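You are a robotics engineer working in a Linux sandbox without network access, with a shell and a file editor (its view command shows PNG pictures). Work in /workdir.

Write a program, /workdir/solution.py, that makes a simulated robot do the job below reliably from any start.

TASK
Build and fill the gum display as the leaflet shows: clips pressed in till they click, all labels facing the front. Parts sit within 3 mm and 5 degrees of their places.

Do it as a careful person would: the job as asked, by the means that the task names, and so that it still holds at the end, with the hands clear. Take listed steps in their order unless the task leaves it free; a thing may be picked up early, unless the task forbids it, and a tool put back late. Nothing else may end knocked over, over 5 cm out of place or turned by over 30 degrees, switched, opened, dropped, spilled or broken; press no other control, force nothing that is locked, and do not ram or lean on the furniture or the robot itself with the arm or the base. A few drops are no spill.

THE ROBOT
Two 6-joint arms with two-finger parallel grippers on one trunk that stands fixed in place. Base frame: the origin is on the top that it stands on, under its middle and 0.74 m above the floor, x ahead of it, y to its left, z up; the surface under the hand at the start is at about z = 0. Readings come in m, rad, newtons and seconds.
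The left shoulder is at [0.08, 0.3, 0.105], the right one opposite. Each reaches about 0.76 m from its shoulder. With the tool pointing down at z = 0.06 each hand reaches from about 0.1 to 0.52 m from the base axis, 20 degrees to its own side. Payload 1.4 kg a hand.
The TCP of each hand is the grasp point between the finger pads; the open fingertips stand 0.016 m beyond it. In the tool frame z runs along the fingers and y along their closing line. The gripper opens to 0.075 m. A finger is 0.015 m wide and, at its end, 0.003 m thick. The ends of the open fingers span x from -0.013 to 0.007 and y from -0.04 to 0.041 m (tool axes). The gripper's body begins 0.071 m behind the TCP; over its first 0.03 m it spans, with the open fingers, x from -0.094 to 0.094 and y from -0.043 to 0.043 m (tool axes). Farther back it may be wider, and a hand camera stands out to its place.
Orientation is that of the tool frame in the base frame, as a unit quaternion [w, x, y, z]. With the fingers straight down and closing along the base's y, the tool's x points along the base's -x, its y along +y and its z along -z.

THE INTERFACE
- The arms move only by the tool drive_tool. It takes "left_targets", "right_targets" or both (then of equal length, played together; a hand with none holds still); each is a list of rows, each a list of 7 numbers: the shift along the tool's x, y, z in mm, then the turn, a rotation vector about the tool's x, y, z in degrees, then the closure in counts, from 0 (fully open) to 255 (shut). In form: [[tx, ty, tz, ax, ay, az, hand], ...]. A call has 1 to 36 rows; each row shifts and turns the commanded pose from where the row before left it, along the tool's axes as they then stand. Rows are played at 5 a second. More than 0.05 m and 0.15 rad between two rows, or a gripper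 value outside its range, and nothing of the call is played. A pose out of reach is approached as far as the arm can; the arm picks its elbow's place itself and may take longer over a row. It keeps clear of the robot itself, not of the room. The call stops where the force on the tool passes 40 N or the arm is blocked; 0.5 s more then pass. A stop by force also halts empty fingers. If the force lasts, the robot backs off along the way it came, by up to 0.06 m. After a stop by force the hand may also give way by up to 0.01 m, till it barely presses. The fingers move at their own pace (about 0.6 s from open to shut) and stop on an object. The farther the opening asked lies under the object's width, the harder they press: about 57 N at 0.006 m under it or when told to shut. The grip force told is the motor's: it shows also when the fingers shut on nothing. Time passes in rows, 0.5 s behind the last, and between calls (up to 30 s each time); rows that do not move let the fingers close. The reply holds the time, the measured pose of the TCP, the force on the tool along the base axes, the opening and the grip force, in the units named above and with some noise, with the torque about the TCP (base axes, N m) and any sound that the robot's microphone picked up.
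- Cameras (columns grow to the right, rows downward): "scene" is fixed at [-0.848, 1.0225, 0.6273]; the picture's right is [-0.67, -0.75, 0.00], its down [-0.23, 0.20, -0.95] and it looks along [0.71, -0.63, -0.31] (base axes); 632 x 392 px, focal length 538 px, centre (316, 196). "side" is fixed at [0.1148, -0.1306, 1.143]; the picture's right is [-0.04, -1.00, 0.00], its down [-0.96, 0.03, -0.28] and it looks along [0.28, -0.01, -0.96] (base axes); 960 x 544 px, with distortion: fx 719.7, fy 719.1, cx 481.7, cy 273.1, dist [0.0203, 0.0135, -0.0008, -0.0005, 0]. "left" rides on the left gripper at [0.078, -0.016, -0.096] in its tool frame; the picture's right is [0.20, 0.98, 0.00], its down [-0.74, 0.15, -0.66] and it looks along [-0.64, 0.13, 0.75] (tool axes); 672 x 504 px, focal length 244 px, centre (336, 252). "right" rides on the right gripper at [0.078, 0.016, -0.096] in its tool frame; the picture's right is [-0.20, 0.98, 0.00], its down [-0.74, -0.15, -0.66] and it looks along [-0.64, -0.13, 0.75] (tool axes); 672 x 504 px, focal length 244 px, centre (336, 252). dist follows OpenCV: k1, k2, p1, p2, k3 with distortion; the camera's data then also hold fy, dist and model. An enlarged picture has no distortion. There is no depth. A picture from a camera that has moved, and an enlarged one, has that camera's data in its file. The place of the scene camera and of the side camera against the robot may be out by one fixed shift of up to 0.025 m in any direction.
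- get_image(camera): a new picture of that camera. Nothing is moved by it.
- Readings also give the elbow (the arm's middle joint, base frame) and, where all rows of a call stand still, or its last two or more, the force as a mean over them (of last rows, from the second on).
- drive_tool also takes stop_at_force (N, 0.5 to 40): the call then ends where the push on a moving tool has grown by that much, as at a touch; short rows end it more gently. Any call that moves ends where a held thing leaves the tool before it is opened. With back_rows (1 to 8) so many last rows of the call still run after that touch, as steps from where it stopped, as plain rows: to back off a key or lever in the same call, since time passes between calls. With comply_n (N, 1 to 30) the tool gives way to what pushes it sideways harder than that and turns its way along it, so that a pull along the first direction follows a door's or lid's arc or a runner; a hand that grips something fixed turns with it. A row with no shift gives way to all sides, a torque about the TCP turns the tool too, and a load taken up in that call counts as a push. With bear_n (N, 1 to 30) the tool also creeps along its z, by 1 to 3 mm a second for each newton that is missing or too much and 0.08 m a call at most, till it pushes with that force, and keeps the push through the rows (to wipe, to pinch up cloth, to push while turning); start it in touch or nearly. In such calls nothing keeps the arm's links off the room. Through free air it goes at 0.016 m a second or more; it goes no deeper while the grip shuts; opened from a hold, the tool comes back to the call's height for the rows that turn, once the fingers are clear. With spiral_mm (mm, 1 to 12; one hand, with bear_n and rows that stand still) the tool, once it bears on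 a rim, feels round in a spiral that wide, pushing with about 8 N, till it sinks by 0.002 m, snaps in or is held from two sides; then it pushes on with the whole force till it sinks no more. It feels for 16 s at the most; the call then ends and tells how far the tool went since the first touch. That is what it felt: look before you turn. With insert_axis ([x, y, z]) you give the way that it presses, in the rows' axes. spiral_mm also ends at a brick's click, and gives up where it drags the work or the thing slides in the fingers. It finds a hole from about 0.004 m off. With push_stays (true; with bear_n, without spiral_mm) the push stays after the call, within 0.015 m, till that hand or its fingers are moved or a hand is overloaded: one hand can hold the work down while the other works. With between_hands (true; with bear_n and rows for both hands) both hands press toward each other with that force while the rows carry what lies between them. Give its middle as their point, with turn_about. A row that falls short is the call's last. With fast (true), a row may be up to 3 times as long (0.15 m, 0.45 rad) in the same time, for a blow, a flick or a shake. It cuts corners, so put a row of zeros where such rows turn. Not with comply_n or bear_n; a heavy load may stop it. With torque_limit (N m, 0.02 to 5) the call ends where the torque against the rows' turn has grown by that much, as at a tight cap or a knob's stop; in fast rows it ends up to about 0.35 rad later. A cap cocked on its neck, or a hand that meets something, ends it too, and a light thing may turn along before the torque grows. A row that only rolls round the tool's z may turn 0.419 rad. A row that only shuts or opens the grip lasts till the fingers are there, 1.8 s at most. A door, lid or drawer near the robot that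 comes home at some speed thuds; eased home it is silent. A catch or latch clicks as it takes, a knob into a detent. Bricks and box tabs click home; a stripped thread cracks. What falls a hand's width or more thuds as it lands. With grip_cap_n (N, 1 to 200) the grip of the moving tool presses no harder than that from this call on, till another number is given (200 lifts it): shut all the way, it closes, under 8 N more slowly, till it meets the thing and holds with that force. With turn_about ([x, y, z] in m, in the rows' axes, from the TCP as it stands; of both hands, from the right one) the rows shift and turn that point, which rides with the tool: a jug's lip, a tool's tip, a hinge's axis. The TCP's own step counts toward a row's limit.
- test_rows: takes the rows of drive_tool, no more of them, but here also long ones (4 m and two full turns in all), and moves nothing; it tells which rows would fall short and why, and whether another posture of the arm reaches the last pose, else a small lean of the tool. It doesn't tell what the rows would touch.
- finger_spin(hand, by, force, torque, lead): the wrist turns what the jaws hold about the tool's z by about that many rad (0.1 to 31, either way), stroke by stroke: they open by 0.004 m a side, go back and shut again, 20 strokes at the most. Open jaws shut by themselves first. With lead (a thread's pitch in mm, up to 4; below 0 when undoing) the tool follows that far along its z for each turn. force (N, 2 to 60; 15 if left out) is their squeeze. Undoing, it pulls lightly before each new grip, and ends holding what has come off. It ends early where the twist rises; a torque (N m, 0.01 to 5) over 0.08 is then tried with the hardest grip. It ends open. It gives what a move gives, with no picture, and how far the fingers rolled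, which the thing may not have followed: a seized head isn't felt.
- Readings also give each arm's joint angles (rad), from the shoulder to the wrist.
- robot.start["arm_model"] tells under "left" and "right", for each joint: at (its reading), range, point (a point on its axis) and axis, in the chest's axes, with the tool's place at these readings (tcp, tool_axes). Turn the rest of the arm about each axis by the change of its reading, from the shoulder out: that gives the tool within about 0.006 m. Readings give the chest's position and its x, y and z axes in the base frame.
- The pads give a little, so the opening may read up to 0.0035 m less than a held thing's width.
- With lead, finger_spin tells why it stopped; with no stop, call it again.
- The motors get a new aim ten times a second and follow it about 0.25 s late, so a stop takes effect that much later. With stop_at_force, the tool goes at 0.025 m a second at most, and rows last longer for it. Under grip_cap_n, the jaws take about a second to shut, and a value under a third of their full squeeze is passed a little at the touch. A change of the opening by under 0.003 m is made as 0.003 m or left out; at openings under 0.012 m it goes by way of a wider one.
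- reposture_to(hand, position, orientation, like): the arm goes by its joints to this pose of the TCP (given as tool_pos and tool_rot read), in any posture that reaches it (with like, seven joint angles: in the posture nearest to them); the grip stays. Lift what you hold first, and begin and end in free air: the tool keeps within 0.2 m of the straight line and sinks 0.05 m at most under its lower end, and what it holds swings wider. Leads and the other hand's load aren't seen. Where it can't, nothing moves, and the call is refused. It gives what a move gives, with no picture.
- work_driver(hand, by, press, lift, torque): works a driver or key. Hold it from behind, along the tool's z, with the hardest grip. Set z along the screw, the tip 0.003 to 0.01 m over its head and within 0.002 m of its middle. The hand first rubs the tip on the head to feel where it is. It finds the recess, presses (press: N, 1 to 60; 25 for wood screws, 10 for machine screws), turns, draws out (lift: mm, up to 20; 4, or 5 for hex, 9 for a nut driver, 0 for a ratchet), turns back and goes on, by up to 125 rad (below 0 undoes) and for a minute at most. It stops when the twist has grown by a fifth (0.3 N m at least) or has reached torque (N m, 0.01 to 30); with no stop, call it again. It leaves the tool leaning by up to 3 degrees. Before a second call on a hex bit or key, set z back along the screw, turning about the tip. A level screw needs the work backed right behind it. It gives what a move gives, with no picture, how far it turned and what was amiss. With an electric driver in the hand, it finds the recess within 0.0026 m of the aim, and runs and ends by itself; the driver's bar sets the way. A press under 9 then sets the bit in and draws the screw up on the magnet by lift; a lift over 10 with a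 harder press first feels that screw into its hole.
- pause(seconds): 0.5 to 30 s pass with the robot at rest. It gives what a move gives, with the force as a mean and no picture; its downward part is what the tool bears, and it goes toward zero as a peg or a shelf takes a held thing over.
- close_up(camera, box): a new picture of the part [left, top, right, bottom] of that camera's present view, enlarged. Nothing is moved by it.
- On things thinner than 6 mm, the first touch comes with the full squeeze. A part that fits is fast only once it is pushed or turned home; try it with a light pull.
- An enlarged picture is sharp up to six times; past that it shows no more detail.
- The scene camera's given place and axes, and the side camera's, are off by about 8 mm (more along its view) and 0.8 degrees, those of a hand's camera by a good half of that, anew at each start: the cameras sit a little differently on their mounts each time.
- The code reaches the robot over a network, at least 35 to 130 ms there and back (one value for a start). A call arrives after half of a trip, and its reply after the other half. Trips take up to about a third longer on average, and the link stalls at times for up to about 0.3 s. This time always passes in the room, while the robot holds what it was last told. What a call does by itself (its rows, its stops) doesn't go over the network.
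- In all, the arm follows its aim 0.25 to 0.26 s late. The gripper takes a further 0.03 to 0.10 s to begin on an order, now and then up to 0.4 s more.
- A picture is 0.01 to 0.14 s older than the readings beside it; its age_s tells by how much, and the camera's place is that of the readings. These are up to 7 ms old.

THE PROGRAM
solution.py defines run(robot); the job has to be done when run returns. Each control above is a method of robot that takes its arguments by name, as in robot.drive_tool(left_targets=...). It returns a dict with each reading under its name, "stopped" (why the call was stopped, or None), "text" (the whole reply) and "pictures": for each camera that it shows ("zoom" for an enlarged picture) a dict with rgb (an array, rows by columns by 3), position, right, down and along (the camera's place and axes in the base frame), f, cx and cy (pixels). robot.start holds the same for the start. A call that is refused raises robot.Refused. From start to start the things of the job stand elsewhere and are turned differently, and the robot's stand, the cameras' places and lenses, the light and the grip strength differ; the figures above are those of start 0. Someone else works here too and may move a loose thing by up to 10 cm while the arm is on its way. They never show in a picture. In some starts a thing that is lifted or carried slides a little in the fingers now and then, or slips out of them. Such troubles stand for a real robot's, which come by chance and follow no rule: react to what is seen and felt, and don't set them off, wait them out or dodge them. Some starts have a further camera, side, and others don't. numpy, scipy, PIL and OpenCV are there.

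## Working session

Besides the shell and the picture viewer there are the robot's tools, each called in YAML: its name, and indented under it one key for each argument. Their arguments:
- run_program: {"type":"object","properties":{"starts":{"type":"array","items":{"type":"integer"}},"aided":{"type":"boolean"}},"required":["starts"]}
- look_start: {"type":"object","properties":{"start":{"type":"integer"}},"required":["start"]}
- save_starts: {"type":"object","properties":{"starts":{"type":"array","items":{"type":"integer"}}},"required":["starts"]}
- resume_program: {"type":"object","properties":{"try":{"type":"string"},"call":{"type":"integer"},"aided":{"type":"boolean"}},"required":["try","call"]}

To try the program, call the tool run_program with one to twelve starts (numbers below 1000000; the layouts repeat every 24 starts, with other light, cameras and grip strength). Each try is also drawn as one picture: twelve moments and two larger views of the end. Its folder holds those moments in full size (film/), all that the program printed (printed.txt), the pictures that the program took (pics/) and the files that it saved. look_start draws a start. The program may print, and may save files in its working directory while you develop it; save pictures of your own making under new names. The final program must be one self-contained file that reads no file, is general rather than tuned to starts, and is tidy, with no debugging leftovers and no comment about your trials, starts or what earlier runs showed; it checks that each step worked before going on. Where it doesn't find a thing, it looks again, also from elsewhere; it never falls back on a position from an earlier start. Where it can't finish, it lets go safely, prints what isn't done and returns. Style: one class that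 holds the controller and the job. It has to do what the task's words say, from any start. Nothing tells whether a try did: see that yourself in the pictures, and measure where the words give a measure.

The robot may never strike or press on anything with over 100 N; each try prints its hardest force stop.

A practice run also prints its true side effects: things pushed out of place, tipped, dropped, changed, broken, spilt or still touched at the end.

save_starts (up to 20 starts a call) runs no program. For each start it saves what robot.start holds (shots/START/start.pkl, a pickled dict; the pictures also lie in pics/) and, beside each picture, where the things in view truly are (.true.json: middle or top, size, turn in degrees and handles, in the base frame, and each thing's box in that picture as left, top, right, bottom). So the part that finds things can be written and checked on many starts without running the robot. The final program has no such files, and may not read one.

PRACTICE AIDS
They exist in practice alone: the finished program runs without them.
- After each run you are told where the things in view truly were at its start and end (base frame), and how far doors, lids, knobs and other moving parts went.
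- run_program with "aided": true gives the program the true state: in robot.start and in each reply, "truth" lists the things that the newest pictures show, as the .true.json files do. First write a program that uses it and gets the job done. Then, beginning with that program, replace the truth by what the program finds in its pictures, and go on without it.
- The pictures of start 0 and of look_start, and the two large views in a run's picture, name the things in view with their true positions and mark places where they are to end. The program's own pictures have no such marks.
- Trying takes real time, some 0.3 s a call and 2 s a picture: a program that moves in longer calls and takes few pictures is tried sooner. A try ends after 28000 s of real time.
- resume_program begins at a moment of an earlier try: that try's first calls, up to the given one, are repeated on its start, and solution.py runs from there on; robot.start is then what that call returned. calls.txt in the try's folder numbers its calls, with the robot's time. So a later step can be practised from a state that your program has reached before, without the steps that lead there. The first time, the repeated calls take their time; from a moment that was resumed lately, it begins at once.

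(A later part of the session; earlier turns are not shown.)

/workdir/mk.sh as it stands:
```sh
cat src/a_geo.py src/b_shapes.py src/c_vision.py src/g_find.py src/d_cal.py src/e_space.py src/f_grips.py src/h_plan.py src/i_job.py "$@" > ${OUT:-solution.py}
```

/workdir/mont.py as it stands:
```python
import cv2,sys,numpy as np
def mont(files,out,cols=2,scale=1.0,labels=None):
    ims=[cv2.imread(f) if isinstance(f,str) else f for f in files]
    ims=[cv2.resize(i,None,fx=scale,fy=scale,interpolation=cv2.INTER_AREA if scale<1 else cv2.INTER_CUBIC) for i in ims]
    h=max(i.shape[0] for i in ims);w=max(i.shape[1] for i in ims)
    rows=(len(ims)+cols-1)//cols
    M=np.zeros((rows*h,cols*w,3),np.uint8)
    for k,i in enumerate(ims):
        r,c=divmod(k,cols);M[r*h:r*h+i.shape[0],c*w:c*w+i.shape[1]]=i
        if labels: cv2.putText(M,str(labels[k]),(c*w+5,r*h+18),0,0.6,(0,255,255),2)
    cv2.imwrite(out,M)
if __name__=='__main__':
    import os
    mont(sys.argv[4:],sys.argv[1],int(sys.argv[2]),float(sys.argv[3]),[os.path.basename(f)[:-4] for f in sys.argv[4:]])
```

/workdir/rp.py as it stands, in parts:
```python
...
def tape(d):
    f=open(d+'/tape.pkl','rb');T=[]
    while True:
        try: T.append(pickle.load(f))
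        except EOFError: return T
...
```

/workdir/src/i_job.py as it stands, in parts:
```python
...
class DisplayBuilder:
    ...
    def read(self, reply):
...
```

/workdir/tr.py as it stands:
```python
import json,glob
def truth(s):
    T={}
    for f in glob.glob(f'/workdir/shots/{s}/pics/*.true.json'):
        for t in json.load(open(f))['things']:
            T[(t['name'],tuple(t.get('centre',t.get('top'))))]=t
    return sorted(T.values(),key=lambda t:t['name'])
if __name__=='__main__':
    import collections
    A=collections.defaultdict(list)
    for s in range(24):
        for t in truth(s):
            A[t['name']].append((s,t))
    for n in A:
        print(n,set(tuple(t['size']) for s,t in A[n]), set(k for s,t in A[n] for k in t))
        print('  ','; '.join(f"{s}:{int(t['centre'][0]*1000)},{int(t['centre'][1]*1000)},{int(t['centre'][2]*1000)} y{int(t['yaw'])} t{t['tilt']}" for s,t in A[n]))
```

View /workdir/runs/019_start0/film.png

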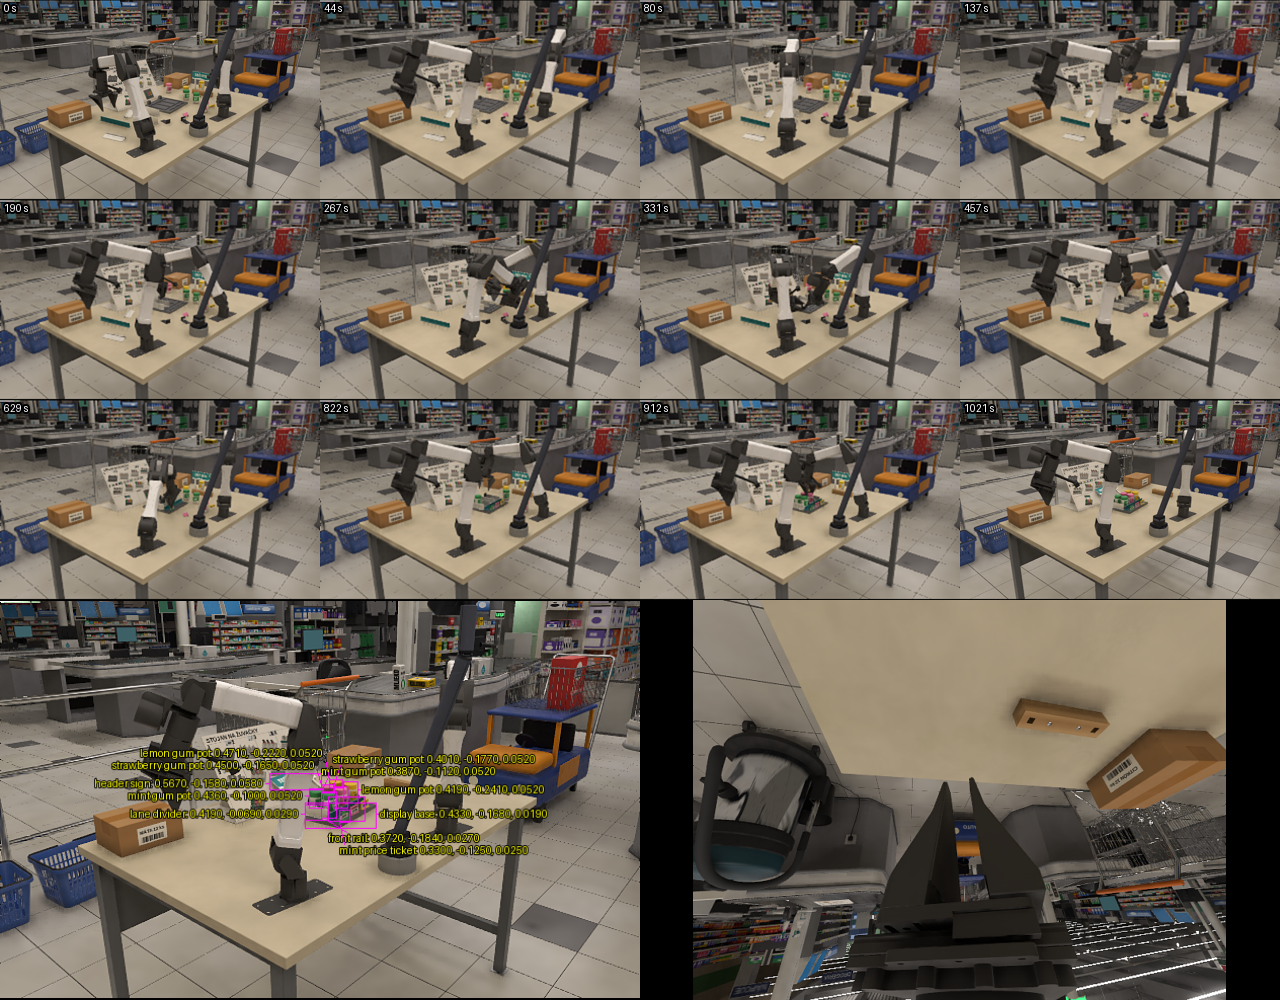

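```bash
cd /workdir && sed -n '33,72p;206,250p;343,358p;407,421p;452,480p' runs/019_start0/log.txt | cut -c1-150
```

```text
61 118s PLACE divider (-99,10,9 y90 t0) cpu 29
61 118s  plan divider (485,119,7 y-45 t99) left tip(-45,3,2) dir[ 0.3 -1.   0. ] w4 pass (221,10,100 y4 t47) cost 4.5 0.1s
61 118s  plan divider (261,341,7 y-157 t99) left tip(-44,2,2) dir[ 0. -1.  0.] w4 pass (251,-54,97 y40 t50) cost 4.6 0.1s
61 118s  plan divider (380,0,0 y7 t0) right tip(0,0,9) dir[ 0.2  0.  -1. ] w2 seat (-99,10,9 y90 t0) cost 1.0 0.1s
61 118s  plan divider (292,86,0 y7 t0) right tip(0,0,9) dir[ 0.2  0.  -1. ] w2 seat (-99,10,9 y90 t0) cost 1.0 0.1s
64 137s    fit r divider q0.88 [ 1.5 -1.   0.1 -0.   0.  -0.5] sd [0.1 0.2 0.3 0.1 0.3 0.2]
64 137s  plan divider (382,-1,0 y6 t0) right tip(0,0,9) dir[ 0.2  0.  -1. ] w2 seat (-99,10,9 y90 t0) cost 1.0 0.1s
64 137s  grasp right tip(0,0,9) dir[ 0.2  0.  -1. ] w2
66 142s    fit r divider q0.88 [-0.7 -0.1  0.5  0.3  0.4  0. ] sd [0.2 0.  0.5 0.1 0.4 0.1]
69 145s   settle 2 [-0.4 -0.3 -1.  -0.1 -0.  -0.1]
70 146s   shut right 2.0 57.1
72 148s    fit r divider q0.87 [ 1.1  0.7  0.8  0.2 -0.5 -0. ] sd [0.4 0.2 1.2 0.2 0.9 0.1]
72 148s  plan divider (381,-1,30 y7 t0) right tip(-2,0,7) dir[ 0.2 -0.  -1. ] w2 seat (-99,10,9 y90 t0) cost 0.5 0.1s
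75 150s    fit r divider q0.92 [ 0.4 -0.1 -0.5 -0.   0.3 -0.1] sd [0.5 0.1 1.3 0.2 0.9 0.1]
76 150s    fit r base q0.91 [ 0.3 -1.4 -0.1  0.   0.1 -0.2] sd [0.  0.  0.1 0.  0.  0. ]
78 152s   settle 1 [-0.3 -0.4 -0.4  0.1  0.1 -0.1]
79 154s   press 4 False [-1.1  0.4  0.9  0.5  0.1  0.1] [-1.1, -1.0, 5.1]
80 157s   press 14 False [-1.9  0.2 -1.   0.4  0.4  0.1] [-2.0, -0.8, 12.6]
81 160s   !! None snap
81 160s   press 22 True [-2.6  0.7 -3.4  0.2  0.4  0.3] [-0.3, 0.5, 21.2]
84 163s DONE divider clicked
84 163s PLACE divider (-33,10,9 y90 t0) cpu 31
84 163s  plan divider (487,122,7 y-52 t99) left tip(-45,3,2) dir[ 0.3 -1.   0. ] w4 pass (221,10,100 y4 t47) cost 4.5 0.2s
84 163s  plan divider (261,341,7 y-157 t99) left tip(-44,2,2) dir[ 0. -1.  0.] w4 pass (251,-54,97 y40 t50) cost 4.6 0.1s
84 163s  plan divider (297,91,0 y7 t0) right tip(0,0,9) dir[ 0.2  0.  -1. ] w2 seat (-33,10,9 y90 t0) cost 1.0 0.1s
87 165s    fit r divider q0.82 [  1.4  -2.6   0.6   0.5  -0.3 179.8] sd [0.1 0.2 0.4 0.1 0.4 0.2]
87 165s  plan divider (293,89,0 y-172 t0) right tip(0,0,9) dir[-0.2  0.  -1. ] w2 seat (-33,10,9 y-90 t0) cost 1.0 0.1s
87 165s  grasp right tip(0,0,9) dir[-0.2  0.  -1. ] w2
89 168s    fit r divider q0.86 [ 0.4 -1.2  0.6  0.2  0.5 -0.3] sd [0.2 0.  0.6 0.1 0.4 0.1]
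94 173s   settle 4 [ 0.4 -0.2 -0.7 -0.1  0.2  0. ]
95 174s   shut right 2.0 56.9
97 175s    fit r divider q0.85 [-0.1  0.4 -0.1  0.2 -0.9  0.1] sd [0.4 0.1 1.2 0.2 0.8 0.1]
97 175s  plan divider (294,87,32 y-173 t0) right tip(0,0,9) dir[-0.2  0.  -1. ] w2 seat (-33,10,9 y-90 t0) cost 0.5 0.1s
100 179s    fit r divider q0.87 [ 0.3 -0.2 -0.3  0.1 -0.1 -0.1] sd [0.5 0.1 1.3 0.2 0.9 0.1]
101 179s    fit r base q0.92 [ 0.2 -1.5 -0.2 -0.   0.1 -0.1] sd [0.  0.1 0.1 0.  0.  0. ]
104 182s   settle 2 [ 0.1 -0.1 -0.1 -0.   0.1  0.2]
105 184s   press 4 False [ 0.8  0.6  0.6 -0.1 -0.4  0. ] [1.7, 0.7, 6.5]
106 186s   !! None snap
106 186s   press 14 True [ 1.3  0.6 -2.  -0.1 -0.5 -0.1] [0.7, 0.2, 13.4]
109 190s DONE divider clicked
323 477s PLACE rail (0,-62,9 y0 t0) cpu 45
323 477s  plan rail (427,262,0 y14 t0) left tip(11,0,12) dir[ 0.6  0.  -0.8] w2 seat (0,-62,9 y0 t0) cost 3.3 0.2s
327 482s    fit l rail q0.90 [ 1.   2.   0.4 -0.3  0.1  2.4] sd [0.3 0.2 0.8 0.2 0.3 0.1]
327 482s  plan rail (410,255,0 y17 t0) left tip(11,0,12) dir[ 0.6  0.  -0.8] w2 seat (0,-62,9 y0 t0) cost 3.3 0.1s
327 482s  grasp left tip(11,0,12) dir[ 0.6  0.  -0.8] w2
329 485s    fit l rail q0.89 [ 1.5  1.  -1.2  0.2  0.7  0.1] sd [0.4 0.2 0.5 0.2 0.2 0.1]
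334 490s   settle 4 [ 0.7  0.1 -0.7  0.   0.1  0.1]
335 491s   shut left 2.0 57.0
337 492s    fit l rail q0.84 [-0.9  0.1  1.   1.8  0.1  0.1] sd [0.3 0.2 0.3 0.5 0.2 0.1]
337 492s  plan rail (409,255,32 y17 t1) left tip(12,0,10) dir[ 0.6 -0.  -0.8] w2 seat (0,-62,9 y0 t0) cost 2.9 0.1s
340 497s    fit l rail q0.88 [-0.5  1.3 -1.   0.6 -1.   0.1] sd [0.2 0.3 0.3 0.2 0.5 0.1]
341 497s    fit l base q0.85 [ 1.5  1.2  2.6  0.4 -0.5  0. ] sd [0.1 0.9 0.5 0.2 0.1 0.1]
346 502s   settle 4 [-0.1 -0.1 -2.2 -0.1 -0.1 -0.1]
347 504s   press 4 False [-4.1 -0.4  1.4 -0.   0.7  0.1] [5.8, -8.9, 6.5]
348 508s   press 14 False [-6.1 -2.2 -3.3  0.4  1.6 -0.2] [-3.5, 3.5, 13.1]
349 511s   press 22 False [-8.8 -3.5 -7.1 -0.   2.4 -0.4] [-3.9, 4.2, 20.3]
350 514s   press 28 False [-11.6  -4.3 -15.1  -0.3   3.3  -0.5] [-5.2, 5.8, 24.1]
351 516s   press 32 False [-12.   -4.8 -15.8  -0.3   3.3  -0.4] [0.9, -0.7, 30.1]
352 519s   !! stopped in row 8 (left hand): the arm was blocked; the commanded pose is now the measured one None
352 519s   text stops so far: 1 stopped in row 8 (left hand): the arm was blocked; the commanded pose is now the measured one
352 519s TROUBLE the left arm was stopped: stopped in row 8 (left hand): the arm was blocked; the commanded pose is now the measured one advance seat 
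353 521s   LAG left [-0.85  1.66 -2.49  4.5  -2.22 -0.47]
355 524s   press 2 False [ -5.  -10.3   4.5  -2.5   1.5  -0.2] [0.7, -0.3, 2.9]
359 532s   text left hand out of reach, approached as far as the arm can: row 22 (row 22: joint 4 at its end (1 is at the shoulder); short by 0.01 m a
359 532s   LAG left [-5.38  1.57 -7.41  4.43 -3.62 -0.  ]
360 533s PLACE rail (0,-62,9 y0 t0) cpu 48
360 533s  plan rail (275,42,0 y-109 t0) right tip(0,0,10) dir[-0.3  0.  -0.9] w2 seat (0,-62,9 y0 t0) cost 1.5 0.1s
363 536s    fit r rail q0.88 [-1.6 -0.4  2.7 -0.5  1.2  3.7] sd [0.3 0.5 1.  0.3 0.3 0.2]
363 536s  plan rail (255,59,2 y71 t1) right tip(0,0,10) dir[ 0.3  0.  -0.9] w2 seat (0,-62,9 y180 t0) cost 1.5 0.1s
363 536s  grasp right tip(0,0,10) dir[ 0.3  0.  -0.9] w2
365 541s    fit r rail q0.89 [ 0.7  1.2 -3.7  0.2 -0.8 -0.3] sd [0.2 0.4 0.7 0.6 0.2 0.1]
370 546s   settle 4 [ 0.3 -0.3 -0.8 -0.1  0.1 -0.1]
371 547s   shut right 2.0 57.0
373 548s    fit r rail q0.86 [ 1.1 -0.7 -4.3 -2.1  1.2 -0.5] sd [1.  2.8 1.2 0.7 0.4 0.1]
373 548s  plan rail (256,55,22 y70 t3) right tip(0,1,14) dir[ 0.4 -0.  -0.9] w2 seat (0,-62,9 y180 t0) cost 1.2 0.1s
376 552s    fit r rail q0.88 [-0.7 -0.3  3.7  2.2  0.6  0.3] sd [0.8 2.9 1.2 0.7 0.5 0.2]
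377 552s    fit r base q0.88 [-1.5  0.2  0.3 -0.1  0.  -0.7] sd [0.1 0.2 0.1 0.1 0.1 0. ]
379 554s   settle 1 [ 0.2  0.3  0.8  0.1 -0.1  0. ]
380 556s   press 4 False [-2.   2.7  1.7  0.2  0.7  0. ] [-4.7, -2.3, 4.8]
381 558s   press 14 False [-1.5  3.8  0.4  0.5  0.8  0.2] [0.7, -0.7, 15.6]
382 561s   press 22 False [-1.9  6.3 -1.5  1.2  1.   0.2] [0.0, 0.1, 21.6]
383 563s   press 28 False [-2.4  9.  -5.7  2.2  1.2  0. ] [-0.4, 0.2, 25.6]
384 565s   press 32 False [-2.6  9.3 -6.2  1.9  1.3 -0. ] [0.7, 1.2, 29.0]
385 567s   press 35 False [-2.6  9.7 -6.9  2.1  1.6  0.1] [0.6, 0.2, 32.8]
388 571s DONE rail NOCLICK
535 762s PLACE mint pot (-66,19,14 y0 t0) cpu 59
535 762s  plan mint pot (333,-357,0 y14 t0) right tip(0,0,61) dir[-0.  -0.3 -1. ] w45 seat (-66,19,14 y180 t0) cost 1.0 0.3s
535 762s  plan mint pot (427,-359,0 y0 t0) right tip(0,0,61) dir[-0.  -0.3 -1. ] w45 seat (-66,19,14 y180 t0) cost 1.1 0.2s
538 764s    fit r mint pot q0.83 [ 0.   1.7 -1.4 -0.1  0.1  6.5] sd [0.1 0.1 0.2 0.2 0.1 0.5]
538 764s  plan mint pot (329,-359,-1 y21 t0) right tip(0,0,61) dir[-0.  -0.3 -1. ] w45 seat (-66,19,14 y180 t0) cost 1.0 0.2s
538 764s  grasp right tip(0,0,61) dir[-0.  -0.3 -1. ] w45
540 766s    fit r mint pot q0.86 [-0.1  0.8 -0.6 -0.1 -0.1  0.5] sd [0.  0.1 0.2 0.1 0.1 0.4]
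542 768s   settle 1 [ 0.9  0.3  0.4 -0.1  0.   0.4]
543 769s   shut right 44.8 57.0
545 771s    fit r mint pot q0.78 [ 0.  -0.1  0.6  0.5 -0.1 -0.3] sd [0.1 0.1 0.2 0.2 0.1 0.4]
545 771s  plan mint pot (331,-359,29 y22 t0) right tip(0,0,60) dir[-0.  -0.3 -1. ] w45 seat (-66,19,14 y180 t0) cost 0.6 0.2s
548 775s    fit r mint pot q0.80 [-0.1  0.2  0.2 -0.1  0.2  0.1] sd [0.1 0.  0.2 0.1 0.2 0.4]
549 775s    fit r base q0.92 [-0.   0.3  0.1 -0.   0.1 -0.7] sd [0.1 0.2 0.3 0.2 0.2 0.1]
553 779s   settle 3 [-0.1  0.2 -1.8  0.   0.1  0.2]
554 781s   press 1.5 False [-0.4  1.9 -0.9  0.3  0.1 -0.1] [0.1, -0.3, -0.7]
557 784s DONE mint pot 
628 873s PLACE mint pot (-66,-30,14 y0 t0) cpu 70
628 873s  plan mint pot (427,-363,0 y0 t0) right tip(0,0,61) dir[-0.  -0.3 -1. ] w45 seat (-66,-30,14 y180 t0) cost 1.0 0.2s
631 874s    fit r mint pot q0.86 [   1.4    0.4   -1.2    0.1   -0.3 -106.2] sd [0.1 0.1 0.2 0.1 0.2 0.3]
631 874s  plan mint pot (428,-362,-1 y-106 t0) right tip(0,0,61) dir[ 0.   0.3 -1. ] w45 seat (-66,-30,14 y0 t0) cost 0.9 0.2s
631 874s  grasp right tip(0,0,61) dir[ 0.   0.3 -1. ] w45
633 877s    fit r mint pot q0.83 [-0.6  0.   0.3  0.2  0.4 -0.2] sd [0.1 0.1 0.2 0.1 0.1 0.4]
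636 880s   settle 2 [ 0.2 -0.4  0.1  0.1  0.1 -0.2]
637 881s   shut right 44.8 56.8
639 882s    fit r mint pot q0.80 [-0.3  0.1  0.8 -0.  -0.1  0.1] sd [0.1 0.1 0.1 0.1 0.2 0.4]
639 882s  plan mint pot (426,-364,28 y-106 t0) right tip(0,1,60) dir[-0.   0.3 -1. ] w45 seat (-66,-30,14 y0 t0) cost 0.6 0.1s
642 886s    fit r mint pot q0.81 [-0.2 -0.   0.1 -0.1  0.3  0.2] sd [0.1 0.  0.2 0.1 0.2 0.4]
643 886s    fit r base q0.89 [ 0.2 -0.3  0.1 -0.3 -0.4 -0.9] sd [0.  0.4 0.5 0.4 0.3 0.1]
646 889s   settle 2 [ 0.1  0.4 -0.2 -0.1 -0.3  0.2]
647 891s   press 1.5 False [-0.1 -2.  -0.1 -0.2 -0.2  0.1] [1.6, 0.0, 0.8]
650 894s DONE mint pot 
700 950s PLACE sign (0,92,14 y0 t0) cpu 75
700 950s  plan sign (427,-540,4 y-173 t0) right tip(20,0,133) dir[-0.5  0.  -0.9] w3 pass (289,86,47 y-50 t24) cost 5.6 0.1s
703 954s    fit r sign q0.70 [-0.4 -0.2  0.7  0.   0.3 -0.1] sd [0.2 0.2 0.2 0.1 0.1 0.1]
703 954s  plan sign (426,-541,4 y-173 t0) right tip(20,0,133) dir[-0.5  0.  -0.9] w3 pass (289,86,47 y-50 t24) cost 5.6 0.1s
703 954s  grasp right tip(20,0,133) dir[-0.5  0.  -0.9] w3
705 957s    fit r sign q0.82 [-1.3 -0.3  2.6 -0.3 -0.2  0. ] sd [0.7 0.1 0.7 0.  0.2 0. ]
710 962s   settle 4 [-1.1 -1.1  0.6 -0.3 -0.  -0.3]
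711 963s   shut right 3.2 57.1
713 964s    fit r sign q0.77 [ 1.4  1.7 -2.2  0.1  0.1  0.3] sd [0.4 0.  0.3 0.  0.1 0. ]
713 964s  plan sign (426,-542,36 y-173 t0) right tip(22,0,136) dir[-0.5  0.  -0.9] w3 pass (289,86,47 y-50 t24) cost 5.1 0.1s
714 970s  grasp left tip(-61,0,134) dir[ 0.9  0.  -0.5] w3
716 974s    fit l sign q0.73 [-4.9  3.1  3.1 -0.5 -0.5 -0.7] sd [1.  0.9 0.5 0.1 0.1 0.1]
719 977s   settle 2 [-0.7 -0.4  0.7 -0.3 -0.2 -0. ]
720 978s   shut left 3.2 56.9
725 987s    fit l sign q0.70 [-3.1  1.6  2.1 -0.3 -0.5  0. ] sd [0.8 0.7 0.3 0.2 0.2 0.1]
725 987s    fit l sign q0.73 [-4.1  3.   2.  -0.7 -0.9 -0.1] sd [0.7 0.7 0.3 0.2 0.1 0.1]
725 987s  plan sign (284,82,43 y-52 t22) left tip(-56,1,134) dir[ 0.9 -0.  -0.5] w3 seat (0,92,14 y0 t0) cost 1.4 0.0s
728 991s    fit l sign q0.73 [ 0.6  1.2 -0.7 -0.3 -0.2  0.2] sd [0.3 0.9 0.4 0.2 0.1 0.1]
729 991s    fit l base q0.92 [ 1.1 -1.4  0.   0.  -0.1 -0.2] sd [1.6 4.  2.8 0.5 1.  1.1]
736 997s   settle 6 [ 2.5 -3.4  0.4 -0.4 -0.5 -0.3]
737 1001s   press 4 False [ 1.4 -4.4  3.1 -0.6 -0.5 -0.4] [1.6, -2.0, 4.1]
739 1002s    fit l sign q0.77 [ 1.5 -2.5 -1.9 -0.3 -0.1  0.1] sd [0.3 0.9 0.5 0.3 0.1 0.1]
740 1002s    fit l base q0.92 [ 1.8 -0.6 -0.  -0.1  0.  -0.8] sd [1.2 3.1 2.5 0.6 1.  0.5]
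747 1009s   settle 6 [ 0.7  0.2  2.1 -0.1 -0.2 -0.1]
748 1012s   press 4 False [ 4.7 -5.5 -0.3 -0.9 -0.7 -0.8] [-2.8, 1.4, 1.1]
751 1017s DONE sign 
752 1021s END
```

```bash
cd /workdir && cp -r src old/src_ctx5 2>/dev/null; cat > t1.py <<'E'
exec(open('/workdir/rp.py').read())
T=tape('runs/019_start0')
seen=set()
for n,k,r in T:
    if n not in seen: seen.add(n);print(n,[x for x in r if not x.startswith('right')],r.get('text','')[:150] if n in('close_up',) else '')
E
python t1.py; ls runs/019_start0 | grep -E "ticket|sign|pot" | tr '\n' ' '; python mont.py v/a.jpg 3 0.6 runs/019_start0/fit_0643_base.jpg runs/019_start0/fit_0549_base.jpg runs/019_start0/fit_0703_sign.jpg runs/019_start0/fit_0391_ticket.jpg runs/019_start0/fit_0716_sign.jpg runs/019_start0/fit_0728_sign.jpg
```

```text
start ['stopped', 'text', 'time_s', 'left_tool_pos', 'left_tool_rot', 'left_contact_force', 'left_wrist_torque', 'left_opening', 'left_grip_force', 'left_joint angles', 'left_elbow', 'chest position', 'chest axes', 'pictures', 'arm_model'] 
drive_tool ['stopped', 'text', 'time_s', 'left_tool_pos', 'left_tool_rot', 'left_contact_force', 'left_wrist_torque', 'left_opening', 'left_grip_force', 'left_joint angles', 'left_elbow', "left joints allow a turn about the tool's z of", 'chest position', 'chest axes', 'pictures'] 
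reposture_to ['stopped', 'text', 'time_s', 'left_tool_pos', 'left_tool_rot', 'left_contact_force', 'left_wrist_torque', 'left_opening', 'left_grip_force', 'left_joint angles', 'left_elbow', 'chest position', 'chest axes', 'pictures'] 
get_image ['stopped', 'text', 'taken', 'pictures'] 
close_up ['stopped', 'text', '1.69 times; it has an f, cx and cy of its own', 'pictures'] 1.69 times; it has an f, cx and cy of its own
fit_0039_sign.jpg fit_0061_sign.jpg fit_0391_ticket.jpg fit_0393_ticket.jpg fit_0401_ticket.jpg fit_0404_ticket.jpg fit_0414_ticket.jpg fit_0417_ticket.jpg fit_0426_ticket.jpg fit_0441_ticket.jpg fit_0443_ticket.jpg fit_0451_ticket.jpg fit_0454_ticket.jpg fit_0462_ticket.jpg fit_0465_ticket.jpg fit_0472_ticket.jpg fit_0484_ticket.jpg fit_0486_ticket.jpg fit_0491_ticket.jpg fit_0494_ticket.jpg fit_0502_ticket.jpg fit_0512_ticket.jpg fit_0514_ticket.jpg fit_0519_ticket.jpg fit_0522_ticket.jpg fit_0538_pot.jpg fit_0540_pot.jpg fit_0545_pot.jpg fit_0548_pot.jpg fit_0560_pot.jpg fit_0562_pot.jpg fit_0568_pot.jpg fit_0571_pot.jpg fit_0582_pot.jpg fit_0584_pot.jpg fit_0592_pot.jpg fit_0595_pot.jpg fit_0609_pot.jpg fit_0611_pot.jpg fit_0618_pot.jpg fit_0621_pot.jpg fit_0631_pot.jpg fit_0633_pot.jpg fit_0639_pot.jpg fit_0642_pot.jpg fit_0653_pot.jpg fit_0655_pot.jpg fit_0661_pot.jpg fit_0664_pot.jpg fit_0675_pot.jpg fit_0677_pot.jpg fit_0685_pot.jpg fit_0688_pot.jpg fit_0703_sign.jpg fit_0705_sign.jpg fit_0713_sign.jpg fit_0716_sign.jpg fit_0725_sign.jpg fit_0728_sign.jpg fit_0739_sign.jpg 
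```

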